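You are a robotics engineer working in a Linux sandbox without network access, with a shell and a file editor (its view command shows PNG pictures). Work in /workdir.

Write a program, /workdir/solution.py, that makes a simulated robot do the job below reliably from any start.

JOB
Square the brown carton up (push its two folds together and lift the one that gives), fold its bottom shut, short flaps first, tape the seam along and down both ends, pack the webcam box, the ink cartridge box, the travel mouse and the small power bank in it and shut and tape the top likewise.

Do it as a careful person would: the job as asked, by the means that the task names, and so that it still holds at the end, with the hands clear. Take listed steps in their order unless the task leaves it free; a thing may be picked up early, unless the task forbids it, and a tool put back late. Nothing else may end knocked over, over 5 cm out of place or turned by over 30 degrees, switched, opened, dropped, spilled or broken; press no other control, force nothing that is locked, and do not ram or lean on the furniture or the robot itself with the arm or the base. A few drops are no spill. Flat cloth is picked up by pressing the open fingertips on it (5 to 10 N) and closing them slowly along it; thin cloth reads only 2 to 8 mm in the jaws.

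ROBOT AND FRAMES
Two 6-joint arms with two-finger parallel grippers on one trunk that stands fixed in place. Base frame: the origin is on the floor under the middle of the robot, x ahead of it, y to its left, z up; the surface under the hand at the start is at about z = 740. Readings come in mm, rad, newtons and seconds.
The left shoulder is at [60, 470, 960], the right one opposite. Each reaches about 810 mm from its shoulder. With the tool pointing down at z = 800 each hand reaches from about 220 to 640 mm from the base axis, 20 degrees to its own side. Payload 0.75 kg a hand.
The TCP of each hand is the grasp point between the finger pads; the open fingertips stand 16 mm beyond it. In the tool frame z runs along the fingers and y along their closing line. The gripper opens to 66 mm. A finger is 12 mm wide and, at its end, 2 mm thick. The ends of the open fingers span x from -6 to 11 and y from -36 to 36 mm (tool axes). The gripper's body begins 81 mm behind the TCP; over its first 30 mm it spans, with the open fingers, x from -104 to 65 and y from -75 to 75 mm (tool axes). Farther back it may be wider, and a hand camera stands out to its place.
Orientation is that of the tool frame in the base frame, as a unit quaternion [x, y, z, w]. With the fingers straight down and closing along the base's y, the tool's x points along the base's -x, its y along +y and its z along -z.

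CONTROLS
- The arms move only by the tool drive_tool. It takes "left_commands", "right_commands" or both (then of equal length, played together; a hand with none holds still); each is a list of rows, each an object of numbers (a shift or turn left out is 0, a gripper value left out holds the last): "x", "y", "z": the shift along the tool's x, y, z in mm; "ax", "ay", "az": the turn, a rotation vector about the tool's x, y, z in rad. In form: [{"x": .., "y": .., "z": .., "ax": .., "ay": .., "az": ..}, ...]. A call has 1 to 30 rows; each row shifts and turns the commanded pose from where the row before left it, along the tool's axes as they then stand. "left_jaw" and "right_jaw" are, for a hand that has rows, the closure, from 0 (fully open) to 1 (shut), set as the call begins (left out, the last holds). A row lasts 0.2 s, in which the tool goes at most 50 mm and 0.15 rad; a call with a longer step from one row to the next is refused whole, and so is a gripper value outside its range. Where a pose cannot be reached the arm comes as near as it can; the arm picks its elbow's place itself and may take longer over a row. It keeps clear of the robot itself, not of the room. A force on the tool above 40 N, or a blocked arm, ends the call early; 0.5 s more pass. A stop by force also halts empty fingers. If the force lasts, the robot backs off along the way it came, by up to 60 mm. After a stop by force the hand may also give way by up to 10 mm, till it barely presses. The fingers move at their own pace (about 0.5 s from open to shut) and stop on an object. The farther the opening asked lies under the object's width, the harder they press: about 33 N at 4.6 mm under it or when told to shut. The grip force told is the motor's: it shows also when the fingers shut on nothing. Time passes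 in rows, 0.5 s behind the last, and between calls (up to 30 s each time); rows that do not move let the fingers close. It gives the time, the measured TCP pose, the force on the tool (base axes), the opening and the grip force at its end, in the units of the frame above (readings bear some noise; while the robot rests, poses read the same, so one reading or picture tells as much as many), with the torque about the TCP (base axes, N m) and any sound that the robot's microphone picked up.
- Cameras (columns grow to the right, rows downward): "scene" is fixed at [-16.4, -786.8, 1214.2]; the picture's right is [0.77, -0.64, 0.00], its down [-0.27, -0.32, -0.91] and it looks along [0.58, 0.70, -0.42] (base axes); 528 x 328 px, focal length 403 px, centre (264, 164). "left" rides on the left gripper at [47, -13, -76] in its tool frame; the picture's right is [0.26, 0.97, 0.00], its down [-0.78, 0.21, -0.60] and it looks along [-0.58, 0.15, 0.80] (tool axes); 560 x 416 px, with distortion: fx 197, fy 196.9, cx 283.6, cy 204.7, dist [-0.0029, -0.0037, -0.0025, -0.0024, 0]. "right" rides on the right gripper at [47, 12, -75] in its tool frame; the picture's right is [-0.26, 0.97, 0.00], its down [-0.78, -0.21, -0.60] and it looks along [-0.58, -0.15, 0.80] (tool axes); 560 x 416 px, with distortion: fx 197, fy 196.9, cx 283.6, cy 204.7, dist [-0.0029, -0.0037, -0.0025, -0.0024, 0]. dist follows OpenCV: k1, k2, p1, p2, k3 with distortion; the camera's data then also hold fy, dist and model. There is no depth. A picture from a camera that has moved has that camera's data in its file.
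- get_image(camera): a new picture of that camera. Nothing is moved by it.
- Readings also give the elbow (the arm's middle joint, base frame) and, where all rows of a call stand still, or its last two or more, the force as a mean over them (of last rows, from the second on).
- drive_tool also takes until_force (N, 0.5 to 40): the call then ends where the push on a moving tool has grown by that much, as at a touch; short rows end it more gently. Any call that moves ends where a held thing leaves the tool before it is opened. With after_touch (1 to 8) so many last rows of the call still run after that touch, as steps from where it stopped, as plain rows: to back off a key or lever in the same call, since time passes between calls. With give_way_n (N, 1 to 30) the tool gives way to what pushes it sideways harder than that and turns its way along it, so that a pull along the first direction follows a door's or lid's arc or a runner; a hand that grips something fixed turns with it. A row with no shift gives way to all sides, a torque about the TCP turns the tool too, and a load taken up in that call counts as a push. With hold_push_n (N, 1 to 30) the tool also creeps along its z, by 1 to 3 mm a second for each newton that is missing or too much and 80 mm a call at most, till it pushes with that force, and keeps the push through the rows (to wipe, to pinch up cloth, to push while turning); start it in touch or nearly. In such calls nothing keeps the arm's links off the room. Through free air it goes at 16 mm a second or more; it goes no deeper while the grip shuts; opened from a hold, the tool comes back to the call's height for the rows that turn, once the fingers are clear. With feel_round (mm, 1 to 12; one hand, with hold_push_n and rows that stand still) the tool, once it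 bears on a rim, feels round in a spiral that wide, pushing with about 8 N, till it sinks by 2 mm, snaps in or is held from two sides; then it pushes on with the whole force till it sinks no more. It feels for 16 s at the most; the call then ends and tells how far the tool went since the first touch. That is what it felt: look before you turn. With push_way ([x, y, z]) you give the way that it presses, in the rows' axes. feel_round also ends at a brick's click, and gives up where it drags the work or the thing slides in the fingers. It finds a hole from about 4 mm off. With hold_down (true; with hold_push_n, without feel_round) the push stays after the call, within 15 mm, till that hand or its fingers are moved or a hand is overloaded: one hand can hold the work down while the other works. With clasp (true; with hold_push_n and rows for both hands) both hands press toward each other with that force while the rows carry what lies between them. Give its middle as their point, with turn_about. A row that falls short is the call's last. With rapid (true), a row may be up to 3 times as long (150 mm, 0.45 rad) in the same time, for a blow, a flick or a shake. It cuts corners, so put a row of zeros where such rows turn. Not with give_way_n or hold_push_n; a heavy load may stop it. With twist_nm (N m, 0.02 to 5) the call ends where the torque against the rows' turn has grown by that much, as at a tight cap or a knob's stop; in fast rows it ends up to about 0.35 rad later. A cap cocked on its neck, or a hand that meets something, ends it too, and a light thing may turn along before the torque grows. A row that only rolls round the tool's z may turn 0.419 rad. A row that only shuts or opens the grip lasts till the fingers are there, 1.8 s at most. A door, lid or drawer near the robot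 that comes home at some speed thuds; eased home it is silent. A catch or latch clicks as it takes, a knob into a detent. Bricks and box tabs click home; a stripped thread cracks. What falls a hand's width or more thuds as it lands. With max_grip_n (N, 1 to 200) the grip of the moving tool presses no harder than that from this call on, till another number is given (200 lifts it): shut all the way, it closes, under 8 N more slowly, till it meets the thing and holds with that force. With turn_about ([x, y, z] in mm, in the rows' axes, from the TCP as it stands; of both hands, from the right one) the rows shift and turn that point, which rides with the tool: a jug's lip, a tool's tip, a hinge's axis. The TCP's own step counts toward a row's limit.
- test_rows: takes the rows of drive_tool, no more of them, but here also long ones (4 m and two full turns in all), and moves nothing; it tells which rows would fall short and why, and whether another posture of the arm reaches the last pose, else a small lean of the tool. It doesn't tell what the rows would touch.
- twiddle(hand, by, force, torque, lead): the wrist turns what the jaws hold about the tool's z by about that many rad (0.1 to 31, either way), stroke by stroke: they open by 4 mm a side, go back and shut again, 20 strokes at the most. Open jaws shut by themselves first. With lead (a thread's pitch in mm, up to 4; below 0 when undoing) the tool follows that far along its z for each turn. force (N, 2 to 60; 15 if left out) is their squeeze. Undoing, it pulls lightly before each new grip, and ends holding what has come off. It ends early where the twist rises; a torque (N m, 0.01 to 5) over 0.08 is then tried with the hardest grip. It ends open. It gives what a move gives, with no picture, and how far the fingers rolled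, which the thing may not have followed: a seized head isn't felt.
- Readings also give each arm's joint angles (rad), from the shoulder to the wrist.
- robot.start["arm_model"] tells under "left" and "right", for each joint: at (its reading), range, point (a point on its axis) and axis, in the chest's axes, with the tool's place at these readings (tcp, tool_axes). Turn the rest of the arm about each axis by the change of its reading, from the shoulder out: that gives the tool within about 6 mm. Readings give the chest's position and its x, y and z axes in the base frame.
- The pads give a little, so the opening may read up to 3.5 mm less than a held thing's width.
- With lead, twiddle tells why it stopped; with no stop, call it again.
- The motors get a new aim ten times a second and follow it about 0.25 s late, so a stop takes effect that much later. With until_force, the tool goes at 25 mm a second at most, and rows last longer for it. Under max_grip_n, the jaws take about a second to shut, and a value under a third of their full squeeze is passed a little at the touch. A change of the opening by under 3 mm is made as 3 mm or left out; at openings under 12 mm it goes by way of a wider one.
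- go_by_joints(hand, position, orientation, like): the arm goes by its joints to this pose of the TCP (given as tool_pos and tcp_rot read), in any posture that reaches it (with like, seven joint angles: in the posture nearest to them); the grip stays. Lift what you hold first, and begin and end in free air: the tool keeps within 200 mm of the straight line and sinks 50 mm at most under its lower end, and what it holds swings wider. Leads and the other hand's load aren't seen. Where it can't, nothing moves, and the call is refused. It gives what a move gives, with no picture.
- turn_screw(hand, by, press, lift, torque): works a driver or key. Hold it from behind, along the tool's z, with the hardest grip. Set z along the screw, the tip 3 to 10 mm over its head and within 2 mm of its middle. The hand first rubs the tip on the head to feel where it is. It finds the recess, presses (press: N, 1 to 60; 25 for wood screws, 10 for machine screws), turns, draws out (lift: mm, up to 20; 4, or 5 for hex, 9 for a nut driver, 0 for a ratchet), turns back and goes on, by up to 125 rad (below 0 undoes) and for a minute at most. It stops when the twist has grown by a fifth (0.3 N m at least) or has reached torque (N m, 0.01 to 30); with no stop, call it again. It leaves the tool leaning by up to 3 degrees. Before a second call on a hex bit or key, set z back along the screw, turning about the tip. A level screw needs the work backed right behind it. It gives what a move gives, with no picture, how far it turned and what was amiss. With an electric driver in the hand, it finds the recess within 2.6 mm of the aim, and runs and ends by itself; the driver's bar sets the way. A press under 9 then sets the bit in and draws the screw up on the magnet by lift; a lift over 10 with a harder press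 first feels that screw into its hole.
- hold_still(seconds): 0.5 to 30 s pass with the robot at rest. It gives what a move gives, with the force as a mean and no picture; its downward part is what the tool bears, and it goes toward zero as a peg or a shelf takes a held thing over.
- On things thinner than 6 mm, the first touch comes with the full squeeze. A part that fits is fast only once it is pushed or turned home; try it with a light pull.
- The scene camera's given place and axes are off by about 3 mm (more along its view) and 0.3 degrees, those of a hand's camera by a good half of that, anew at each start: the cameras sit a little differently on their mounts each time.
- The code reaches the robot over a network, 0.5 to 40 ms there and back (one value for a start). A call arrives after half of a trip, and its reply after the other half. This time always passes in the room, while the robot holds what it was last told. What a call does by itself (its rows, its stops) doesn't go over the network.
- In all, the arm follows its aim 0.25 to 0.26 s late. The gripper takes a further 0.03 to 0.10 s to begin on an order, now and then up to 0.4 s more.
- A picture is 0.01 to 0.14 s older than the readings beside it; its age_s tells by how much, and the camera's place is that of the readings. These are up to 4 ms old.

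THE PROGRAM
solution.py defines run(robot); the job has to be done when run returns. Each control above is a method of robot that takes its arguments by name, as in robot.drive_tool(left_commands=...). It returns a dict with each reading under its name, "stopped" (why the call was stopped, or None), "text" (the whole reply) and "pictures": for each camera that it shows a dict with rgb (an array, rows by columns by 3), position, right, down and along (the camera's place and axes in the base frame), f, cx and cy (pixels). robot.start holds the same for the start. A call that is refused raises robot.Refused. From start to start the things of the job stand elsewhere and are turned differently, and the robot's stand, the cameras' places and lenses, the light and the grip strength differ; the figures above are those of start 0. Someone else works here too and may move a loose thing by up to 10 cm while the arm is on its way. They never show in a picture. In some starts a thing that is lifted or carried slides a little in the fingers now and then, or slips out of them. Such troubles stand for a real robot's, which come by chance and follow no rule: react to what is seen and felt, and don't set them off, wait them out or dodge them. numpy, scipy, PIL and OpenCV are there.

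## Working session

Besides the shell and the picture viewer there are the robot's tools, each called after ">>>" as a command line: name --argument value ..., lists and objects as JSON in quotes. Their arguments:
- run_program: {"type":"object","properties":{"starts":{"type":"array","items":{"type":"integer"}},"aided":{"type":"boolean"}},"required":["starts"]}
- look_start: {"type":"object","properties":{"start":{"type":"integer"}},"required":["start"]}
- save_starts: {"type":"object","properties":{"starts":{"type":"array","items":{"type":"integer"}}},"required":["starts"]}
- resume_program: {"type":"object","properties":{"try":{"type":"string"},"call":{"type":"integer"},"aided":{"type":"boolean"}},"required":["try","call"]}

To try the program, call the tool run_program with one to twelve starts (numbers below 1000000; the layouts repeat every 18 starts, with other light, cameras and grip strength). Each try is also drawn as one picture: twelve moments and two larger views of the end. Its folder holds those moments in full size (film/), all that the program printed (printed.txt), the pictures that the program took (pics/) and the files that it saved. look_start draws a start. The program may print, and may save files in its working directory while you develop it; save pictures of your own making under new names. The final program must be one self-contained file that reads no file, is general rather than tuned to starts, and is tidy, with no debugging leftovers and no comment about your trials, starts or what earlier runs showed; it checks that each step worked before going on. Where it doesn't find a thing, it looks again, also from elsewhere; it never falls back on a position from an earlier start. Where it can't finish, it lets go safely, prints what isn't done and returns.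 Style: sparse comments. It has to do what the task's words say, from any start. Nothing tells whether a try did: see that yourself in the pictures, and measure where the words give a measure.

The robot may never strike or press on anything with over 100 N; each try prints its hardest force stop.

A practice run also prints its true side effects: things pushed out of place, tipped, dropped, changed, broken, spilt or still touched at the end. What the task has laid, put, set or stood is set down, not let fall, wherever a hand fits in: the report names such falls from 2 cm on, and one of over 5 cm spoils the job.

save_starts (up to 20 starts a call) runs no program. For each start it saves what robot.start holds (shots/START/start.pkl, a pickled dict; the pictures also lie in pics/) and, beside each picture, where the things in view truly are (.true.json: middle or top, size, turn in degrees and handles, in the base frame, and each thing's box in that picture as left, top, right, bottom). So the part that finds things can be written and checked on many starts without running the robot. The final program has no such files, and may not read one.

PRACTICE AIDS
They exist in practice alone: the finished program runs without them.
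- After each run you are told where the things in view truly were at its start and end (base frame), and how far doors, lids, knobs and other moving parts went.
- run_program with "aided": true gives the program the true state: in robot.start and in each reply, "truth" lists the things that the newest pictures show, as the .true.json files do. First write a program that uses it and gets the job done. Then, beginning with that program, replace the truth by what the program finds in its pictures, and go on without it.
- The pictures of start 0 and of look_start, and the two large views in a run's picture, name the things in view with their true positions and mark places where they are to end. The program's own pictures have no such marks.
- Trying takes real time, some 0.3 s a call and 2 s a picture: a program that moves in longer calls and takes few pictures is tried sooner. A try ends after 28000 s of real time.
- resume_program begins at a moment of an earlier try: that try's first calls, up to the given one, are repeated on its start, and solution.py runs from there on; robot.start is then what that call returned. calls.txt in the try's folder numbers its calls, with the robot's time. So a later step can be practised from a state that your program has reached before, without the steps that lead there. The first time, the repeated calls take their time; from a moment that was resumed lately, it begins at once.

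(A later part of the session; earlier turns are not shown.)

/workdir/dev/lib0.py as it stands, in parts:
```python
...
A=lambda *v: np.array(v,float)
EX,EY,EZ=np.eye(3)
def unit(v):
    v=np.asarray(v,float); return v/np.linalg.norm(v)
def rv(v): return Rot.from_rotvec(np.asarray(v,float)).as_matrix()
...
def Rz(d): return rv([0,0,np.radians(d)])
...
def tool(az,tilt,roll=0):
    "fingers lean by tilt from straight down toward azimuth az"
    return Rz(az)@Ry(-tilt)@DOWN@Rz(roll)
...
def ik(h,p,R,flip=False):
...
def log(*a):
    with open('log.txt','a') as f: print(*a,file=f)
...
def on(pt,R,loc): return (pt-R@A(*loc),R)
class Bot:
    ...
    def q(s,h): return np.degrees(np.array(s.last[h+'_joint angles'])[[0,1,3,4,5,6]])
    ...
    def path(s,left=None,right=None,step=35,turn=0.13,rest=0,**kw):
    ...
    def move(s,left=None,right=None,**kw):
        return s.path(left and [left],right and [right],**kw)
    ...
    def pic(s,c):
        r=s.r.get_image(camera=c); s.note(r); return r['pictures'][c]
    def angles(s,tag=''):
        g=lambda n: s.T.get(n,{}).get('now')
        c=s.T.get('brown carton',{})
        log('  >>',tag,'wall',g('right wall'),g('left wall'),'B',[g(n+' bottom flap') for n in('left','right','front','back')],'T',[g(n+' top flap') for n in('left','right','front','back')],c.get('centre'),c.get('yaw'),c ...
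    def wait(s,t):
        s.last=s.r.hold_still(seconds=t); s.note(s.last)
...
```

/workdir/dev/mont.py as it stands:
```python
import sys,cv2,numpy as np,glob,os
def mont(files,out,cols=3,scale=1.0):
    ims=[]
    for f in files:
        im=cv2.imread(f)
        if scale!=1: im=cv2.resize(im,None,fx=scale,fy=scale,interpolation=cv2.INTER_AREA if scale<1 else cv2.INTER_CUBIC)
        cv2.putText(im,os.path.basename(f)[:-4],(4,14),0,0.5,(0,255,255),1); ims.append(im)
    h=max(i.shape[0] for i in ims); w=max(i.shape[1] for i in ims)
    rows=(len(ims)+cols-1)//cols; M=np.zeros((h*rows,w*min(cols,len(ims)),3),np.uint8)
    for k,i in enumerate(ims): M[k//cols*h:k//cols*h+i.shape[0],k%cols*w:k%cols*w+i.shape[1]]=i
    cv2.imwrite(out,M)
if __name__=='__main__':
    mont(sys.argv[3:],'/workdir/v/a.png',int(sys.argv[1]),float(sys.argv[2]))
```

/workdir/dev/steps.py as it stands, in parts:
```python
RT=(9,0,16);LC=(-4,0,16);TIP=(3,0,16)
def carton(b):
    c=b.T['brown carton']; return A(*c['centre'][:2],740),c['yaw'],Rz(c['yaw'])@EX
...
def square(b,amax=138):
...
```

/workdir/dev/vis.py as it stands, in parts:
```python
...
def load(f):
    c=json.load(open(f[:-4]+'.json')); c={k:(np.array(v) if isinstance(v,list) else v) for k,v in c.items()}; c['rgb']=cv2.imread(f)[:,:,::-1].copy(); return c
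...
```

```bash
cd /workdir; cat dev/lib0.py; cat dev/steps.py; cat dev/e1.py; cat dev/show.sh; cat dev/mk.sh
```

```text
import numpy as np, cv2, time, json, pickle
from scipy.spatial.transform import Rotation as Rot
np.set_printoptions(precision=1, suppress=True, linewidth=200)
A=lambda *v: np.array(v,float)
EX,EY,EZ=np.eye(3)
def unit(v):
    v=np.asarray(v,float); return v/np.linalg.norm(v)
def rv(v): return Rot.from_rotvec(np.asarray(v,float)).as_matrix()
def logr(R): return Rot.from_matrix(R).as_rotvec()
def Rz(d): return rv([0,0,np.radians(d)])
def Ry(d): return rv([0,np.radians(d),0])
def Rx(d): return rv([np.radians(d),0,0])
DOWN=np.diag([-1.,1,-1])
def frame(z,y):
    z=unit(z); y=np.asarray(y,float); y=unit(y-z*(y@z)); return np.c_[np.cross(y,z),y,z]
def tool(az,tilt,roll=0):
    "fingers lean by tilt from straight down toward azimuth az"
    return Rz(az)@Ry(-tilt)@DOWN@Rz(roll)
SH={'left':A(60,470,960),'right':A(60,-470,960)}
LO=np.degrees([-3.05,-1.815,0.035,-3.05,-1.83,-3.05]);HI=np.degrees([3.05,1.22,3.106,3.05,2.199,3.05])
def ik(h,p,R,flip=False):
    w=p-200*R[:,2]-SH[h]; az=np.degrees(np.arctan2(w[1],w[0])); r=np.hypot(w[0],w[1]); d=np.hypot(r,w[2])
    c=(d*d-305.9**2-300**2)/(2*305.9*300)
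    if c>1: return None
    e=np.arccos(c); u=np.arctan2(r,w[2])-np.arctan2(300*np.sin(e),305.9+300*c)
    M=(Rz(az)@Ry(np.degrees(u+e))).T@R
    q5=np.arccos(np.clip(M[2,2],-1,1)); q4=np.arctan2(M[1,2],M[0,2]); q6=np.arctan2(M[2,1],-M[2,0])
    if flip: q5=-q5; q4-=np.pi*np.sign(q4); q6-=np.pi*np.sign(q6)
    s=-1 if h=='left' else 1
    return np.degrees([s*np.radians(az),u-0.196,e+0.196,s*q4,q5,s*q6])
def log(*a):
    with open('log.txt','a') as f: print(*a,file=f)
def at(tip,R): return (tip-R@A(3,0,16),R)
def on(pt,R,loc): return (pt-R@A(*loc),R)
class Bot:
    def __init__(s,robot):
        s.r=robot; s.last=robot.start; s.T={}; s.note(robot.start); s.quiet=False
        s.cmd={h:s.pose(h) for h in('left','right')}
    def note(s,r):
        for t in r.get('truth') or []: s.T[t['name'].replace('brown carton ','')]=t
    def pose(s,h):
        return np.array(s.last[h+'_tool_pos'],float),Rot.from_quat(s.last[h+'_tcp_rot']).as_matrix()
    def q(s,h): return np.degrees(np.array(s.last[h+'_joint angles'])[[0,1,3,4,5,6]])
    def report(s,hs):
        for h in hs:
            p,R=s.pose(h); c=s.cmd[h]
            log(h[0],'t',s.last['clock'],'cmd',c[0],'err',p-c[0],np.degrees(logr(R@c[1].T)),'F',s.last[h+'_force'],'op',s.last[h+'_opening'],'q',s.q(h).round().astype(int))
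        extra=[l for l in s.last['text'].split('\n') if not l.startswith(('left_','right_','clock','chest','left joints','right joints','stops so far'))]
        if extra: log('   !!',extra)
    def qn(s,h,p,R,q0):
        c=[q for q in (ik(h,p,R),ik(h,p,R,True)) if q is not None]
        if not c: return q0
        c=[q0+(q-q0+180)%360-180 for q in c]
        return min(c,key=lambda q:np.abs(q-q0).sum())
    def path(s,left=None,right=None,step=35,turn=0.13,rest=0,**kw):
        T={h:[s.cmd[h]]+[(np.array(p,float),R) for p,R in t] for h,t in(('left',left),('right',right)) if t is not None}
        P={h:[t[0]] for h,t in T.items()}; q={h:s.qn(h,*T[h][0],s.q(h)) for h in T}
        mid=lambda a,b,f:(a[0]+f*(b[0]-a[0]),a[1]@rv(f*logr(a[1].T@b[1])))
        for k in range(1,len(next(iter(T.values())))):
            n=1
            for h,t in T.items():
                n=max(n,int(np.ceil(np.linalg.norm(t[k][0]-t[k-1][0])/step)),int(np.ceil(np.linalg.norm(logr(t[k-1][1].T@t[k][1]))/turn)))
            f=0
            while f<1-1e-6:
                d=min(1/n,1-f)
                for _ in range(6):
                    N={h:mid(T[h][k-1],T[h][k],f+d) for h in T}; qq={h:s.qn(h,*N[h],q[h]) for h in T}
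                    if max(np.abs(qq[h]-q[h]).max() for h in T)<11: break
                    d/=2
                f+=d;q=qq
                for h in T:
                    P[h].append(N[h])
                    if (q[h]<LO).any() or (q[h]>HI).any(): log('   LIMIT',h,q[h])
        rows={h:[dict(zip(('x','y','z','ax','ay','az'),map(float,[*(a[1].T@(b[0]-a[0])),*logr(a[1].T@b[1])]))) for a,b in zip(t,t[1:])]+[{'x':0}]*rest for h,t in P.items()}
        n=len(rows[h])
        for i in range(0,n,30):
            s.last=s.r.drive_tool(**{h+'_commands':rows[h][i:i+30] for h in T},**kw); s.note(s.last)
            bad=s.last['stopped'] or 'out of reach' in s.last['text']
            if bad: break
        for h in T: s.cmd[h]=T[h][-1]
        if not s.quiet or bad: s.report(T)
        if not bad:
            with open('rec.txt','a') as f:
                for h in T: print(json.dumps([h,list(s.cmd[h][0]),s.cmd[h][1].tolist()]+[s.last[h+k] for k in('_tool_pos','_tcp_rot','_joint angles','_force','_moment')]+[rest]),file=f)
        if bad:
            for h in T: s.cmd[h]=s.pose(h)
        return s.last
    def move(s,left=None,right=None,**kw):
        return s.path(left and [left],right and [right],**kw)
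    def jaw(s,h,v,n=3,**kw):
        s.last=s.r.drive_tool(**{h+'_commands':[{'x':0}]*n,h+'_jaw':v},**kw); s.note(s.last); s.report([h]); log('   grip',s.last[h+'_finger_force'])
    def joints(s,h,p,R,like=None):
        kw={} if like is None else {'like':[float(v) for v in np.insert(np.radians(like),2,0)]}
        s.last=s.r.go_by_joints(hand=h,position=[float(v) for v in p],orientation=[float(v) for v in Rot.from_matrix(R).as_quat()],**kw); s.note(s.last)
        s.cmd[h]=(np.array(p,float),R); s.report([h])
    def pic(s,c):
        r=s.r.get_image(camera=c); s.note(r); return r['pictures'][c]
    def angles(s,tag=''):
        g=lambda n: s.T.get(n,{}).get('now')
        c=s.T.get('brown carton',{})
        log('  >>',tag,'wall',g('right wall'),g('left wall'),'B',[g(n+' bottom flap') for n in('left','right','front','back')],'T',[g(n+' top flap') for n in('left','right','front','back')],c.get('centre'),c.get('yaw'),c.get('tilt'))
    def wait(s,t):
        s.last=s.r.hold_still(seconds=t); s.note(s.last)
def shift(b,name,to,yaw_to):
    t=b.T[name];c=np.array(t['centre']);yaw=t['yaw']+(90 if t['size'][0]<t['size'][1] else 0)
    az=np.degrees(np.arctan2(c[1]-470,c[0]-60)); yaw=az+(yaw-az+90)%180-90
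    R=tool(yaw,0);z=A(0,0,max(c[2],760))-A(0,0,c[2])
    b.move(left=(c+90*EZ,R),left_jaw=0);b.move(left=(c+z,R),step=15);b.jaw('left',1,4,max_grip_n=15)
    q=A(*to,c[2]);R2=tool(yaw_to,0)
    b.path(left=[(c+90*EZ,R),(q+90*EZ,R2),(q+z+2*EZ,R2)],step=25);b.jaw('left',0,3,max_grip_n=200);b.move(left=(q+90*EZ,R2))
RT=(9,0,16);LC=(-4,0,16);TIP=(3,0,16)
def carton(b):
    c=b.T['brown carton']; return A(*c['centre'][:2],740),c['yaw'],Rz(c['yaw'])@EX
def drag(b,to,yaw_to):
    C,yaw,e=carton(b)
    def P(C,yaw,dz):
        e=Rz(yaw)@EX
        return on(C-85*e+(7+dz)*EZ,tool(yaw,25),RT),on(C+95*e+(11+dz)*EZ,tool(yaw+150,15),RT)
    l,r=P(C,yaw,50);b.move(left=l,right=r,left_jaw=1,right_jaw=1)
    l,r=P(C,yaw,-8);b.move(left=l,right=r,step=15,rest=1)
    l,r=P(A(*to,740),yaw_to,-8);b.move(left=l,right=r,step=15,turn=.05,rest=1)
    l,r=P(A(*to,740),yaw_to,60);b.move(left=l,right=r)
def square(b,amax=138):
    C,yaw,e=carton(b)
    L=C-110*e; H=C+110*e+3*EZ
    RL=tool(yaw,23); RR=tool(yaw+180,33)
    b.move(left=on(L-25*e+60*EZ,RL,RT),right=on(H+180*e+60*EZ,RR,RT),left_jaw=1,right_jaw=1)
    b.move(left=on(L-20*e-6*EZ,RL,RT),right=on(H+175*e-6*EZ,RR,RT),step=15)
    for ov,up in ((5,-5),(18,-3),(24,15),(30,30),(36,30),(42,30)):
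        b.move(left=on(L+(2 if ov>5 else -4)*e-6*EZ,RL,RT),right=on(H+(158-ov)*e+up*EZ,RR,RT),step=8,rest=2)
        if b.T['right wall']['now']>3: break
    b.angles('pop %d'%ov)
    U=lambda a,e=e:e*np.cos(np.radians(a))+EZ*np.sin(np.radians(a))
    def F(a,push,down=0):
        p=H+150*U(a)
        return p+push*unit(L-p)-down*U(a)
    for a,pu,tl in ((20,24,25),(35,22,30),(50,20,35),(65,18,42),(78,16,45),(88,14,45)):
        b.move(left=on(L-4*e-6*EZ,tool(yaw,tl),RT),right=on(F(a,pu),RR,LC),step=8,rest=1)
    b.move(right=on(F(90,8,8),RR,LC),step=8,rest=1);b.angles('press')
    C2,y2,e2=carton(b);RL=tool(yaw,25)
    top=lambda a,dz: on(C2-60*e2+150*U(a,e2)+(6.4+dz)*EZ,RL,RT)
    b.path(left=[on(L-70*e+40*EZ,tool(yaw,35),RT),on(L-90*e+200*EZ,RL,RT),top(92,30)]);b.quiet=False;b.move(left=top(94,-26),step=10,rest=1);b.angles('press')
    b.move(right=on(F(87,-50,-30),RR,LC),step=15);b.angles('right off')
    for a in (105,120,amax):
        b.move(left=top(a,-24+(a-105)*.35),step=10,rest=1);b.angles(a)
    b.wait(1);b.angles('wait');b.pic('scene')
    for a in (120,105,90):
        b.move(left=top(a,-14),step=10,rest=1);b.angles(a)
    b.move(left=top(90,50));b.angles('off')
    b.wait(3);b.angles('wait');b.pic('scene')
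def run(robot):
    b=Bot(robot);b.quiet=True
    b.pic('scene')
    b.move(left=(A(400,200,900),tool(-30,0)))
    for tl,op,rl in ((18,1,-90),(30,0,-90),(12,0,0),(25,0,0)):
      out=[]
      for rep in (0,1):
       for tr in (24,29,34,39):
        C,yaw,e=carton(b)
        if np.linalg.norm(C[:2]-A(390,-30))>25 or abs(yaw+87)>8:
            b.move(left=(b.cmd['left'][0]+30*EZ,tool(yaw,20)));drag(b,(390,-30),-90); C,yaw,e=carton(b)
        L=C-110*e; H=C+110*e+3*EZ
        RL=tool(yaw,tl,rl); RR=tool(yaw+190,tr)
        LT=(3,33*np.sign(-RL[2,1]),16) if op else TIP
        b.path(left=[on(L-12*e+40*EZ,RL,LT),on(L-12*e-8*EZ,RL,LT)],right=[on(H+170*e+40*EZ,RR,RT),on(H+170*e-4*EZ,RR,RT)],step=15,left_jaw=1-op,right_jaw=1,rest=1)
        res='X'
        for ov,up in ((22,-2),(30,15),(36,30),(44,30),(52,30)):
            b.move(right=on(H+(158-ov)*e+up*EZ,RR,RT),step=8,rest=2)
            if b.T['right wall']['now']>3: res=ov;break
            if b.last['stopped']: res='stop%d'%ov;break
        if res=='X' and b.T['brown carton']['tilt']<1: res='slip'
        out.append('%s/%d'%(res,-b.last['right_force'][1]))
        b.move(right=on(H+170*e+3*EZ,RR,RT),step=14)
        b.move(left=on(L-15*e+40*EZ,RL,LT),right=on(H+180*e+40*EZ,RR,RT),step=14)
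      log('left',tl,op,rl,out)
#!/bin/bash
# show.sh n cols scale pattern : log of the last run and a montage of its last n pictures
cd /workdir/runs; d=$(ls -d [0-9]* | sort -n | tail -1); echo $d
[ -f $d/log.txt ] && tail -${L:-60} $d/log.txt | cut -c1-${W:-220}
cd $d/pics; python3 /workdir/dev/mont.py ${2:-3} ${3:-1} $(ls *${4}.png | sort -n | tail -${1:-3})
#!/bin/bash
cd /workdir; cat dev/lib0.py dev/steps.py dev/e1.py > solution.py; python3 -c "import ast;ast.parse(open('solution.py').read())"
```

View /workdir/start0/pics/000_scene.png

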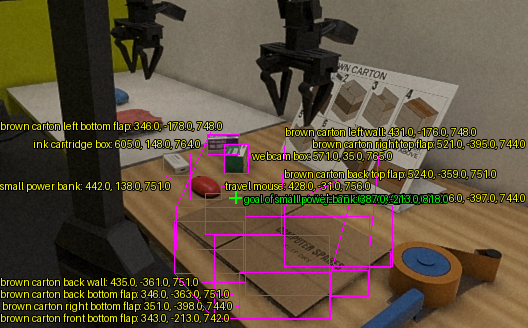

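```bash
cd /workdir; python3 -c "
import json
d=json.load(open([f for f in __import__('glob').glob('shots/17/pics/*scene.true.json')][0]))
for t in d['things']: print(t)
"; ls runs; cat runs/022_start17/printed.txt | tail -30 | cut -c1-250
```

```text
{'name': 'brown carton', 'centre': [430.0, -156.0, 742.0], 'size': [220.0, 101.0, 4.0], 'yaw': -78.0, 'tilt': 0, 'foot_top_z': [740.0, 743.0]}
{'name': 'webcam box', 'centre': [330.0, 61.0, 765.0], 'size': [85.0, 52.0, 50.0], 'yaw': -174.0, 'tilt': 0, 'foot_top_z': [740.0, 790.0], 'box': [189, 165, 232, 197]}
{'name': 'brown carton inside', 'top': [386.0, -165.0, 818.0], 'size': [208.0, 138.0], 'yaw': -78.0}
{'name': 'ink cartridge box', 'centre': [507.0, 255.0, 764.0], 'size': [90.0, 36.0, 48.0], 'yaw': 125.0, 'tilt': 0, 'foot_top_z': [740.0, 788.0], 'box': [243, 142, 276, 166]}
{'name': 'travel mouse', 'centre': [452.0, 78.0, 756.0], 'size': [55.0, 94.0, 33.0], 'yaw': -115.0, 'tilt': 0, 'foot_top_z': [740.0, 773.0], 'box': [240, 169, 279, 187]}
{'name': 'small power bank', 'centre': [588.0, 127.0, 751.0], 'size': [98.0, 44.0, 23.0], 'yaw': 7.0, 'tilt': 0, 'foot_top_z': [740.0, 763.0], 'box': [284, 160, 324, 176]}
{'name': 'brown carton left wall', 'centre': [422.0, -122.0, 748.0], 'moves': 'turns', 'axis': [-0.98, -0.21, 0.0], 'pivot': [438.0, -195.0, 749.0], 'now': 2.0, 'shut_open': [90.0, 0.0], 'box': [238, 197, 315, 229]}
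{'name': 'brown carton left bottom flap', 'centre': [339.0, -139.0, 748.0], 'handles': [[315.0, -169.0, 749.0]], 'moves': 'turns', 'axis': [0.21, -0.98, 0.03], 'pivot': [377.0, -132.0, 748.0], 'now': 0.0, 'shut_open': [90.0, 0.0], 'box': [203, 205, 273, 239]}
{'name': 'brown carton back bottom flap', 'centre': [374.0, -321.0, 751.0], 'handles': [[352.0, -362.0, 751.0]], 'moves': 'turns', 'axis': [0.21, -0.98, 0.0], 'pivot': [411.0, -313.0, 751.0], 'now': 0.0, 'shut_open': [90.0, 0.0], 'box': [234, 230, 352, 304]}
{'name': 'brown carton front bottom flap', 'centre': [343.0, -175.0, 742.0], 'handles': [[306.0, -146.0, 742.0]], 'moves': 'turns', 'axis': [-0.21, 0.98, 0.0], 'pivot': [380.0, -167.0, 742.0], 'now': 0.0, 'shut_open': [90.0, 0.0], 'box': [201, 214, 257, 262]}
{'name': 'brown carton back wall', 'centre': [461.0, -303.0, 751.0], 'moves': 'turns', 'axis': [-0.98, -0.21, 0.0], 'pivot': [484.0, -410.0, 749.0], 'now': 178.0, 'shut_open': [90.0, 0.0], 'box': [271, 218, 407, 289]}
{'name': 'brown carton left top flap', 'centre': [505.0, -104.0, 748.0], 'handles': [[535.0, -98.0, 748.0]], 'moves': 'turns', 'axis': [-0.21, 0.98, -0.03], 'pivot': [468.0, -112.0, 748.0], 'now': 0.0, 'shut_open': [90.0, 0.0], 'box': [277, 191, 347, 218]}
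{'name': 'brown carton right bottom flap', 'centre': [385.0, -355.0, 744.0], 'handles': [[351.0, -337.0, 744.0]], 'moves': 'turns', 'axis': [-0.21, 0.98, -0.03], 'pivot': [422.0, -347.0, 744.0], 'now': -0.0, 'shut_open': [90.0, 0.0], 'box': [256, 261, 354, 306]}
{'name': 'brown carton right wall', 'centre': [468.0, -337.0, 744.0], 'moves': 'turns', 'axis': [-0.98, -0.21, 0.0], 'pivot': [453.0, -264.0, 743.0], 'now': 2.0, 'shut_open': [90.0, 0.0], 'box': [354, 272, 405, 291]}
{'name': 'brown carton front top flap', 'centre': [517.0, -138.0, 742.0], 'handles': [[546.0, -131.0, 742.0]], 'moves': 'turns', 'axis': [0.21, -0.98, 0.0], 'pivot': [479.0, -146.0, 742.0], 'now': 0.0, 'shut_open': [90.0, 0.0]}
{'name': 'brown carton back top flap', 'centre': [548.0, -284.0, 751.0], 'handles': [[577.0, -278.0, 751.0]], 'moves': 'turns', 'axis': [-0.21, 0.98, 0.0], 'pivot': [510.0, -292.0, 751.0], 'now': 0.0, 'shut_open': [90.0, 0.0], 'box': [320, 210, 440, 269]}
002_start4
003_start8
004_start17
005_start17
006_start13
007_start13
008_start17
009_start17
010_start17
011_start17
012_start17
013_start17
014_start17
015_start17
016_start17
017_start17
018_start17
019_start17
020_start17
021_start17
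022_start17
```

```bash
cd /workdir
python3 - <<'E'
s=open('dev/steps.py').read()
i=s.index('def square')
s=s[:i]+'''def square(b,amax=138,hold=1):
    C,yaw,e=carton(b)
    L=C-110*e; H=C+110*e+3*EZ
    RL=tool(yaw,30,-90); RR=tool(yaw+190,33)
    b.path(left=[on(L-12*e+50*EZ,RL,TIP),on(L-12*e-8*EZ,RL,TIP)],right=[on(H+170*e+50*EZ,RR,RT),on(H+170*e-4*EZ,RR,RT)],step=20,left_jaw=1,right_jaw=1,rest=1)
    for ov,up in ((22,-2),(30,15),(36,30),(44,30),(52,30)):
        b.move(right=on(H+(158-ov)*e+up*EZ,RR,RT),step=8,rest=2)
        if b.T['right wall']['now']>3: break
    b.angles('pop %d'%ov)
    U=lambda a,e=e:e*np.cos(np.radians(a))+EZ*np.sin(np.radians(a))
    def F(a,push,down=0):
        p=H+150*U(a)
        return p+push*unit(L-p)-down*U(a)
    for a,pu,tl in ((20,28,30),(35,26,33),(50,24,38),(65,22,44),(78,20,48),(90,18,50)):
        b.move(left=on(L-12*e-6*EZ,tool(yaw,tl,-90),TIP),right=on(F(a,pu),RR,LC),step=8,rest=1);b.angles(a)
    b.move(right=on(F(92,12,10),RR,LC),step=8,rest=1);b.angles('press')
    C2,y2,e2=carton(b);RL=tool(yaw,25,-90)
    top=lambda a,dz: on(C2+30*e2+150*U(a,e2)+(6.4+dz)*EZ,RL,TIP)
    b.path(left=[on(L-70*e+40*EZ,tool(yaw,45,-90),TIP),on(L-90*e+200*EZ,RL,TIP),top(92,30)]);b.quiet=False;b.move(left=top(94,-26),step=10,rest=1);b.angles('press');b.pic('scene')
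    b.move(right=on(F(87,-50,-30),RR,LC),step=15);b.angles('right off')
    for a in (105,120,amax):
        b.move(left=top(a,-24+(a-105)*.35),step=10,rest=1);b.angles(a)
    b.wait(hold);b.angles('wait');b.pic('scene')
    for a in (120,105,90):
        b.move(left=top(a,-14),step=10,rest=1);b.angles(a)
    b.move(left=top(90,50));b.angles('off')
    b.wait(3);b.angles('wait');b.pic('scene')
'''
open('dev/steps.py','w').write(s)
E
cat > dev/e1.py <<'E'
def run(robot):
    b=Bot(robot);b.quiet=True
    b.pic('scene')
    b.move(left=(A(400,200,900),tool(-30,0)))
    square(b)
E
dev/mk.sh
```

```text
(no output)
```

>>> resume_program --try "021_start17" --call 31 --aided true

```text
start 17: the program crashed; ended at 61 s after 2 calls; force stops 0; side effects: none; picture: runs/023_start17/film.png
truly, at the start (base frame, mm): brown carton middle [430.0, -156.0, 742.0], turned -78.0 degrees; webcam box middle [330.0, 61.0, 765.0], turned -174.0 degrees; brown carton inside top [386.0, -165.0, 818.0], turned -78.0 degrees; ink cartridge box middle [507.0, 255.0, 764.0], turned 125.0 degrees; travel mouse middle [452.0, 78.0, 756.0], turned -115.0 degrees; small power bank middle [588.0, 127.0, 751.0], turned 7.0 degrees; brown carton left wall middle [422.0, -122.0, 748.0], turned to 2.0 degrees (shut 90.0, open 0.0); brown carton left bottom flap middle [339.0, -139.0, 748.0], turned to 0.0 degrees (shut 90.0, open 0.0); brown carton back bottom flap middle [374.0, -321.0, 751.0], turned to 0.0 degrees (shut 90.0, open 0.0); brown carton front bottom flap middle [343.0, -175.0, 742.0], turned to 0.0 degrees (shut 90.0, open 0.0); brown carton back wall middle [461.0, -303.0, 751.0], turned to 178.0 degrees (shut 90.0, open 0.0); brown carton left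 top flap middle [505.0, -104.0, 748.0], turned to 0.0 degrees (shut 90.0, open 0.0); brown carton right bottom flap middle [385.0, -355.0, 744.0], turned to -0.0 degrees (shut 90.0, open 0.0); brown carton right wall middle [468.0, -337.0, 744.0], turned to 2.0 degrees (shut 90.0, open 0.0); brown carton front top flap middle [517.0, -138.0, 742.0], turned to 0.0 degrees (shut 90.0, open 0.0); brown carton back top flap middle [548.0, -284.0, 751.0], turned to 0.0 degrees (shut 90.0, open 0.0)
truly, at the end (base frame, mm): webcam box middle [324.0, 394.0, 765.0], turned 180.0 degrees; brown carton inside top [334.0, -32.0, 818.0], turned -87.0 degrees; ink cartridge box middle [507.0, 255.0, 764.0], turned 125.0 degrees; travel mouse middle [447.0, 394.0, 756.0], turned -91.0 degrees; small power bank middle [588.0, 127.0, 751.0], turned 7.0 degrees; brown carton back wall middle [385.0, -180.0, 751.0], turned to 178.0 degrees (shut 90.0, open 0.0); brown carton right wall middle [387.0, -215.0, 744.0], turned to 2.0 degrees (shut 90.0, open 0.0); brown carton back bottom flap middle [297.0, -184.0, 751.0], turned to 0.0 degrees (shut 90.0, open 0.0); brown carton back top flap middle [474.0, -176.0, 751.0], turned to 0.0 degrees (shut 90.0, open 0.0); brown carton left wall middle [377.0, 5.0, 748.0], turned to 2.0 degrees (shut 90.0, open 0.0); brown carton front bottom flap middle [290.0, -34.0, 742.0], turned to 0.1 degrees (shut 90.0, open 0.0); brown carton right bottom flap middle [302.0, -219.0, 744.0], turned to -0.0 degrees (shut 90.0, open 0.0); brown carton right top flap middle [472.0, -211.0, 744.0], turned to -0.0 degrees (shut 90.0, open 0.0); brown carton left bottom flap middle [292.0, 1.0, 748.0], turned to 0.0 degrees (shut 90.0, open 0.0); brown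 carton left top flap middle [462.0, 9.0, 748.0], turned to 0.0 degrees (shut 90.0, open 0.0); leaflet middle [768.0, -104.0, 873.0], turned -94.0 degrees
truly, parts that move: brown carton left wall turns from 90 (shut) to 0 (open) degrees: 2 at the start, 2 to 2 on the way, 2 at the end; brown carton left bottom flap turns from 90 (shut) to 0 (open) degrees: 0 at the start, 0 to 0 on the way, 0 at the end; brown carton back bottom flap turns from 90 (shut) to 0 (open) degrees: 0 at the start, 0 to 0 on the way, 0 at the end; brown carton front bottom flap turns from 90 (shut) to 0 (open) degrees: 0 at the start, 0 to 0.1 on the way, 0.1 at the end; brown carton back wall turns from 90 (shut) to 0 (open) degrees: 178 at the start, 178 to 178 on the way, 178 at the end; brown carton left top flap turns from 90 (shut) to 0 (open) degrees: 0 at the start, 0 to 0 on the way, 0 at the end; brown carton right bottom flap turns from 90 (shut) to 0 (open) degrees: -0 at the start, -0 to -0 on the way, -0 at the end; brown carton right wall turns from 90 (shut) to 0 (open) degrees: 2 at the start, 2 to 2 on the way, 2 at the end
Traceback (most recent call last):
  File "solution.py", line 154, in run
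    square(b)
    ~~~~~~^^^
  File "solution.py", line 124, in square
    C,yaw,e=carton(b)
            ~~~~~~^^^
  File "solution.py", line 113, in carton
    c=b.T['brown carton']; return A(*c['centre'][:2],740),c['yaw'],Rz(c['yaw'])@EX
      ~~~^^^^^^^^^^^^^^^^
KeyError: 'brown carton'
```

```bash
cd /workdir; dev/show.sh 3 3 1 scene
```

```text
023_start17
```

```bash
cd /workdir; cat > dev/e1.py <<'E'
def run(robot):
    b=Bot(robot);b.quiet=True
    b.move(left=(A(400,200,900),tool(-30,0)),right=(A(400,-330,950),tool(30,0)))
    b.pic('scene');b.pic('left')
    square(b)
E
dev/mk.sh
```

```text
(no output)
```

>>> resume_program --try "021_start17" --call 31 --aided true

```text
start 17: the program ran to its end; ended at 105 s after 29 calls; force stops 0; side effects: none; picture: runs/024_start17/film.png
truly, at the start (base frame, mm): brown carton middle [430.0, -156.0, 742.0], turned -78.0 degrees; webcam box middle [330.0, 61.0, 765.0], turned -174.0 degrees; brown carton inside top [386.0, -165.0, 818.0], turned -78.0 degrees; ink cartridge box middle [507.0, 255.0, 764.0], turned 125.0 degrees; travel mouse middle [452.0, 78.0, 756.0], turned -115.0 degrees; small power bank middle [588.0, 127.0, 751.0], turned 7.0 degrees; brown carton left wall middle [422.0, -122.0, 748.0], turned to 2.0 degrees (shut 90.0, open 0.0); brown carton left bottom flap middle [339.0, -139.0, 748.0], turned to 0.0 degrees (shut 90.0, open 0.0); brown carton back bottom flap middle [374.0, -321.0, 751.0], turned to 0.0 degrees (shut 90.0, open 0.0); brown carton front bottom flap middle [343.0, -175.0, 742.0], turned to 0.0 degrees (shut 90.0, open 0.0); brown carton back wall middle [461.0, -303.0, 751.0], turned to 178.0 degrees (shut 90.0, open 0.0); brown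 carton left top flap middle [505.0, -104.0, 748.0], turned to 0.0 degrees (shut 90.0, open 0.0); brown carton right bottom flap middle [385.0, -355.0, 744.0], turned to -0.0 degrees (shut 90.0, open 0.0); brown carton right wall middle [468.0, -337.0, 744.0], turned to 2.0 degrees (shut 90.0, open 0.0); brown carton front top flap middle [517.0, -138.0, 742.0], turned to 0.0 degrees (shut 90.0, open 0.0); brown carton back top flap middle [548.0, -284.0, 751.0], turned to 0.0 degrees (shut 90.0, open 0.0)
truly, at the end (base frame, mm): brown carton middle [385.0, -46.0, 742.0], turned -89.0 degrees; webcam box middle [324.0, 394.0, 765.0], turned 180.0 degrees; ink cartridge box middle [507.0, 255.0, 764.0], turned 125.0 degrees; travel mouse middle [447.0, 394.0, 756.0], turned -91.0 degrees; small power bank middle [588.0, 127.0, 751.0], turned 7.0 degrees; brown carton back wall middle [386.0, -59.0, 895.0], turned to 95.1 degrees (shut 90.0, open 0.0); brown carton back top flap middle [474.0, -57.0, 895.0], turned to 0.0 degrees (shut 90.0, open 0.0); brown carton back bottom flap middle [297.0, -61.0, 895.0], turned to 0.0 degrees (shut 90.0, open 0.0); brown carton right wall middle [388.0, -164.0, 818.0], turned to 84.9 degrees (shut 90.0, open 0.0); brown carton left wall middle [383.0, 59.0, 819.0], turned to 84.9 degrees (shut 90.0, open 0.0); brown carton right bottom flap middle [303.0, -166.0, 818.0], turned to -0.0 degrees (shut 90.0, open 0.0); brown carton right top flap middle [473.0, -162.0, 818.0], turned to -0.0 degrees (shut 90.0, open 0.0); brown carton left top flap middle [467.0, 62.0, 819.0], turned to 0.0 degrees (shut 90.0, open 0.0); brown carton left bottom flap middle [298.0, 57.0, 819.0], turned to 0.0 degrees (shut 90.0, open 0.0);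 brown carton front top flap middle [474.0, -44.0, 742.0], turned to 0.2 degrees (shut 90.0, open 0.0); brown carton front bottom flap middle [296.0, -48.0, 742.0], turned to 0.1 degrees (shut 90.0, open 0.0)
truly, parts that move: brown carton left wall turns from 90 (shut) to 0 (open) degrees: 2 at the start, 2 to 135 on the way, 84.9 at the end; brown carton left bottom flap turns from 90 (shut) to 0 (open) degrees: 0 at the start, 0 to 0 on the way, 0 at the end; brown carton back bottom flap turns from 90 (shut) to 0 (open) degrees: 0 at the start, 0 to 0 on the way, 0 at the end; brown carton front bottom flap turns from 90 (shut) to 0 (open) degrees: 0 at the start, 0 to 0.1 on the way, 0.1 at the end; brown carton back wall turns from 90 (shut) to 0 (open) degrees: 178 at the start, 45 to 178 on the way, 95.1 at the end; brown carton left top flap turns from 90 (shut) to 0 (open) degrees: 0 at the start, 0 to 0 on the way, 0 at the end; brown carton right bottom flap turns from 90 (shut) to 0 (open) degrees: -0 at the start, -0 to -0 on the way, -0 at the end; brown carton right wall turns from 90 (shut) to 0 (open) degrees: 2 at the start, 2 to 135 on the way, 84.9 at the end
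```

```bash
cd /workdir; dev/show.sh 3 3 1 scene
```

```text
024_start17
  >> pop 36 wall 9.8 9.8 B [0.0, -0.0, 0.1, 0.0] T [0.0, -0.0, 0.1, 0.0] [378.0, -15.0, 742.0] -89.0 0
  >> 20 wall 10.5 10.5 B [0.0, -0.0, 0.1, 0.0] T [0.0, -0.0, 0.1, 0.0] [378.0, -14.0, 745.0] -89.0 2
  >> 35 wall 27.7 27.7 B [0.0, -0.0, 0.1, 0.0] T [0.0, -0.0, 0.1, 0.0] [380.0, -12.0, 742.0] -89.0 0
  >> 50 wall 42.0 42.0 B [0.0, -0.0, 0.1, 0.0] T [0.0, -0.0, 0.1, 0.0] [380.0, -12.0, 742.0] -89.0 0
  >> 65 wall 58.2 58.2 B [0.0, -0.0, 0.1, 0.0] T [0.0, -0.0, 0.1, 0.0] [381.0, -12.0, 742.0] -89.0 0
  >> 78 wall 74.0 74.0 B [0.0, -0.0, 0.1, 0.0] T [0.0, -0.0, 0.1, 0.0] [381.0, -12.0, 743.0] -89.0 1
  >> 90 wall 86.7 86.7 B [0.0, -0.0, 0.1, 0.0] T [0.0, -0.0, 0.1, 0.0] [381.0, -12.0, 743.0] -89.0 1
  >> press wall 88.4 88.4 B [0.0, -0.0, 0.1, 0.0] T [0.0, -0.0, 0.1, 0.0] [381.0, -12.0, 743.0] -89.0 1
l t 87.0 cmd [384.  -24.6 884.5] err [ 6.4 -3.7 29.4] [-1.7 -2.3  0.1] F [0.7, 0.2, 16.6] op 0.0 q [52 37 67 17 54 47]
  >> press wall 86.6 86.6 B [0.0, -0.0, 0.1, 0.0] T [0.0, -0.0, 0.2, 0.0] [380.0, -12.0, 742.0] -89.0 0
r t 89.0 cmd [ 390.1 -202.5  961.8] err [-2.3  1.  -0.9] [0.5 0.2 0. ] F [5.6, 2.4, -2.6] op 0.0 q [ 25  10 103  37  65 -94]
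  >> right off wall 85.1 85.1 B [0.0, -0.0, 0.1, 0.0] T [0.0, -0.0, 0.2, 0.0] [380.0, -12.0, 742.0] -89.0 0
l t 90.4 cmd [383.5   3.7 881.8] err [  6.  -10.9  32.1] [-2.6 -2.8  0.1] F [2.7, -7.2, 15.8] op 0.0 q [51 33 75 19 50 44]
  >> 105 wall 94.8 94.8 B [0.0, -0.0, 0.1, 0.0] T [0.0, -0.0, 0.2, 0.0] [380.0, -12.0, 742.0] -89.0 0
l t 92.0 cmd [382.9  39.9 872.1] err [ 6.3 -8.3 33. ] [-2.4 -2.6 -0.1] F [-0.5, 0.2, 19.8] op 0.0 q [48 28 85 21 46 38]
  >> 120 wall 110.2 110.2 B [0.0, -0.0, 0.1, 0.0] T [0.0, -0.0, 0.2, 0.0] [380.0, -12.0, 742.0] -89.0 0
l t 93.7 cmd [382.2  76.4 848.8] err [ 8.1 -9.  22.3] [-1.8 -2.5  0.1] F [5.3, -6.6, 11.3] op 0.0 q [45 27 94 25 40 30]
  >> 138 wall 135.0 135.0 B [0.0, -0.0, 0.1, 0.0] T [0.0, -0.0, 0.2, 0.0] [383.0, -36.0, 747.0] -89.0 3
  >> wait wall 135.0 135.0 B [0.0, -0.0, 0.1, 0.0] T [0.0, -0.0, 0.2, 0.0] [383.0, -36.0, 747.0] -89.0 3
l t 97.0 cmd [382.9  39.9 876.8] err [8.  5.8 7.8] [ 0.7 -1.2  0.4] F [-6.7, 10.7, 2.2] op 0.0 q [47 29 86 20 47 38]
  >> 120 wall 127.0 127.0 B [0.0, -0.0, 0.1, 0.0] T [0.0, -0.0, 0.2, 0.0] [384.0, -38.0, 742.0] -89.0 0
l t 98.6 cmd [383.5   3.7 891.8] err [9.5 6.2 9.8] [ 0.4 -1.4  0.5] F [-8.0, 10.6, 3.1] op 0.0 q [49 33 76 17 52 44]
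  >> 105 wall 114.3 114.3 B [0.0, -0.0, 0.1, 0.0] T [0.0, -0.0, 0.2, 0.0] [385.0, -46.0, 742.0] -89.0 0
l t 100.1 cmd [384.2 -35.1 896.9] err [ 9.6  4.  16.4] [-0.4 -1.9  0.6] F [-5.9, 11.2, 5.7] op 0.0 q [52 38 64 15 56 49]
  >> 90 wall 97.8 97.8 B [0.0, -0.0, 0.1, 0.0] T [0.0, -0.0, 0.2, 0.0] [385.0, -46.0, 742.0] -89.0 0
l t 101.1 cmd [384.2 -35.1 960.9] err [  4.7   6.  -12.6] [ 2.3 -0.1  0.3] F [0.5, -0.3, -4.5] op 0.0 q [52 38 56 14 66 52]
  >> off wall 86.1 86.1 B [0.0, -0.0, 0.1, 0.0] T [0.0, -0.0, 0.2, 0.0] [385.0, -46.0, 742.0] -89.0 0
  >> wait wall 84.9 84.9 B [0.0, -0.0, 0.1, 0.0] T [0.0, -0.0, 0.2, 0.0] [385.0, -46.0, 742.0] -89.0 0
```

```bash
cd /workdir
cat > /tmp/c.py <<'E'
exec(open('/workdir/dev/lib0.py').read())
exec(open('/workdir/dev/steps.py').read())
def clasp(C,yaw,half,phi,tilt=65):
    e=Rz(yaw)@EX; W=rv(-e*np.radians(phi))
    return on(C-half*e,W@tool(yaw,tilt),LC),on(C+half*e,W@tool(yaw+180,tilt),LC)
for z,phi in ((816,-45),(905,-45),(905,0),(905,45),(866,45)):
    l,r=clasp(A(385,-46,z),-89,110,phi)
    print(z,phi,ik('left',*l),ik('right',*r))
    for p,R in (l,r):
        pts=[p+R@A(x,y,zz) for x in(-30,30) for y in(-75,75) for zz in(-72,-98)]+[p+R@A(61,y,-82) for y in(-22,22)]
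        print('  low',min(q[2] for q in pts))
E
python3 /tmp/c.py
```

```text
816 -45 [ 39.1  37.8 122.5 143.   56.3 144.5] [ 23.3  35.5 131.1 126.4  64.2 143.5]
  low 767.4754634293627
  low 767.4754634293627
905 -45 [ 39.1  21.7 124.7 135.6  45.7 156.1] [ 23.3  17.2 133.6 118.6  55.7 158.8]
  low 856.4754634293627
  low 856.4754634293627
905 0 [  33.1   23.8  112.8   96.    49.  -131. ] [  19.4   19.7  120.2   86.5   59.5 -134.9]
  low 887.5065834932062
  low 887.5065834932062
905 45 [ 28.5  34.2  99.6  84.7  70.  -83.3] [ 16.7  30.9 106.2  76.2  79.1 -88.3]
  low 856.4754634293627
  low 856.4754634293627
866 45 [ 28.5  39.5  99.3  86.6  69.6 -88.6] [ 16.7  36.5 105.8  77.2  77.8 -93.6]
  low 817.4754634293627
  low 817.4754634293627
```

```bash
cd /workdir; cat >> dev/steps.py <<'E'
def clasp(C,yaw,half,phi,tilt=65,roll=180):
    e=Rz(yaw)@EX; W=rv(-e*np.radians(phi)); loc=(10,0,16) if roll else (-5,0,16)
    return dict(left=on(C-half*e,W@tool(yaw,tilt,roll),loc),right=on(C+half*e,W@tool(yaw+180,tilt,roll),loc))
def look(b):
    for c in('scene','left','right'): b.pic(c)
def standup(b):
    C,yaw,e=carton(b);C[2]=818
    b.move(left=(A(380,200,980),tool(-40,20,-90)),right=(A(380,-280,980),tool(50,20,90)),left_jaw=0,right_jaw=0)
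    k=clasp(C+60*EZ,yaw,170,-45)
    log(ik('left',*k['left']),ik('right',*k['right']))
    b.move(**k);b.move(**clasp(C+5*EZ,yaw,125,-45),rest=1)
    b.move(**clasp(C+5*EZ,yaw,98,-45),step=8,rest=1);b.angles('clasp');b.pic('scene')
    b.move(**clasp(C+100*EZ,yaw,98,-45),step=20,rest=1);b.angles('lift')
    for ph in(-15,15,45):
        b.move(**clasp(C+100*EZ,yaw,98,ph),step=20,turn=.1,rest=1);b.angles(ph)
    b.pic('scene')
    C[2]=866
    b.move(**clasp(C+2*EZ,yaw,98,45),step=12,rest=1);b.angles('down')
    b.move(**clasp(C+2*EZ,yaw,135,45),step=12,rest=1);b.angles('off');b.pic('scene')
    b.move(**clasp(C+100*EZ,yaw,180,45))
E
cat > dev/e1.py <<'E'
def run(robot):
    b=Bot(robot)
    look(b)
    standup(b)
    look(b)
    for t in b.T.values(): log(t)
E
dev/mk.sh
```

```text
(no output)
```

>>> resume_program --try "024_start17" --call 29 --aided true

```text
start 17: the program ran to its end; ended at 78 s after 20 calls; force stops 0; side effects: none; picture: runs/025_start17/film.png
truly, at the start (base frame, mm): brown carton middle [430.0, -156.0, 742.0], turned -78.0 degrees; webcam box middle [330.0, 61.0, 765.0], turned -174.0 degrees; brown carton inside top [386.0, -165.0, 818.0], turned -78.0 degrees; ink cartridge box middle [507.0, 255.0, 764.0], turned 125.0 degrees; travel mouse middle [452.0, 78.0, 756.0], turned -115.0 degrees; small power bank middle [588.0, 127.0, 751.0], turned 7.0 degrees; brown carton left wall middle [422.0, -122.0, 748.0], turned to 2.0 degrees (shut 90.0, open 0.0); brown carton left bottom flap middle [339.0, -139.0, 748.0], turned to 0.0 degrees (shut 90.0, open 0.0); brown carton back bottom flap middle [374.0, -321.0, 751.0], turned to 0.0 degrees (shut 90.0, open 0.0); brown carton front bottom flap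 middle [343.0, -175.0, 742.0], turned to 0.0 degrees (shut 90.0, open 0.0); brown carton back wall middle [461.0, -303.0, 751.0], turned to 178.0 degrees (shut 90.0, open 0.0); brown carton left top flap middle [505.0, -104.0, 748.0], turned to 0.0 degrees (shut 90.0, open 0.0); brown carton right bottom flap middle [385.0, -355.0, 744.0], turned to -0.0 degrees (shut 90.0, open 0.0); brown carton right wall middle [468.0, -337.0, 744.0], turned to 2.0 degrees (shut 90.0, open 0.0); brown carton front top flap middle [517.0, -138.0, 742.0], turned to 0.0 degrees (shut 90.0, open 0.0); brown carton back top flap middle [548.0, -284.0, 751.0], turned to 0.0 degrees (shut 90.0, open 0.0)
truly, at the end (base frame, mm): brown carton middle [379.0, -30.0, 742.0], turned -87.0 degrees; webcam box middle [324.0, 394.0, 765.0], turned 180.0 degrees; brown carton inside top [334.0, -32.0, 818.0], turned -87.0 degrees; ink cartridge box middle [507.0, 255.0, 764.0], turned 125.0 degrees; travel mouse middle [446.0, 388.0, 756.0], turned -87.0 degrees; small power bank middle [588.0, 127.0, 751.0], turned 7.0 degrees; brown carton back wall middle [385.0, -180.0, 751.0], turned to 178.0 degrees (shut 90.0, open 0.0); brown carton right wall middle [387.0, -215.0, 744.0], turned to 2.0 degrees (shut 90.0, open 0.0); brown carton back bottom flap middle [297.0, -184.0, 751.0], turned to 0.0 degrees (shut 90.0, open 0.0); brown carton right bottom flap middle [302.0, -219.0, 744.0], turned to -0.0 degrees (shut 90.0, open 0.0); brown carton back top flap middle [474.0, -176.0, 751.0], turned to 0.0 degrees (shut 90.0, open 0.0); brown carton right top flap middle [472.0, -211.0, 744.0], turned to -0.0 degrees (shut 90.0, open 0.0); brown carton left wall middle [377.0, 5.0, 748.0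], turned to 2.0 degrees (shut 90.0, open 0.0); brown carton left bottom flap middle [292.0, 1.0, 748.0], turned to 0.0 degrees (shut 90.0, open 0.0); brown carton left top flap middle [462.0, 9.0, 748.0], turned to 0.0 degrees (shut 90.0, open 0.0); brown carton front bottom flap middle [290.0, -34.0, 742.0], turned to 0.1 degrees (shut 90.0, open 0.0)
truly, parts that move: brown carton left wall turns from 90 (shut) to 0 (open) degrees: 2 at the start, 2 to 2 on the way, 2 at the end; brown carton left bottom flap turns from 90 (shut) to 0 (open) degrees: 0 at the start, 0 to 0 on the way, 0 at the end; brown carton back bottom flap turns from 90 (shut) to 0 (open) degrees: 0 at the start, 0 to 0 on the way, 0 at the end; brown carton front bottom flap turns from 90 (shut) to 0 (open) degrees: 0 at the start, 0 to 0.1 on the way, 0.1 at the end; brown carton back wall turns from 90 (shut) to 0 (open) degrees: 178 at the start, 178 to 178 on the way, 178 at the end; brown carton left top flap turns from 90 (shut) to 0 (open) degrees: 0 at the start, 0 to 0 on the way, 0 at the end; brown carton right bottom flap turns from 90 (shut) to 0 (open) degrees: -0 at the start, -0 to -0 on the way, -0 at the end; brown carton right wall turns from 90 (shut) to 0 (open) degrees: 2 at the start, 2 to 2 on the way, 2 at the end
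```

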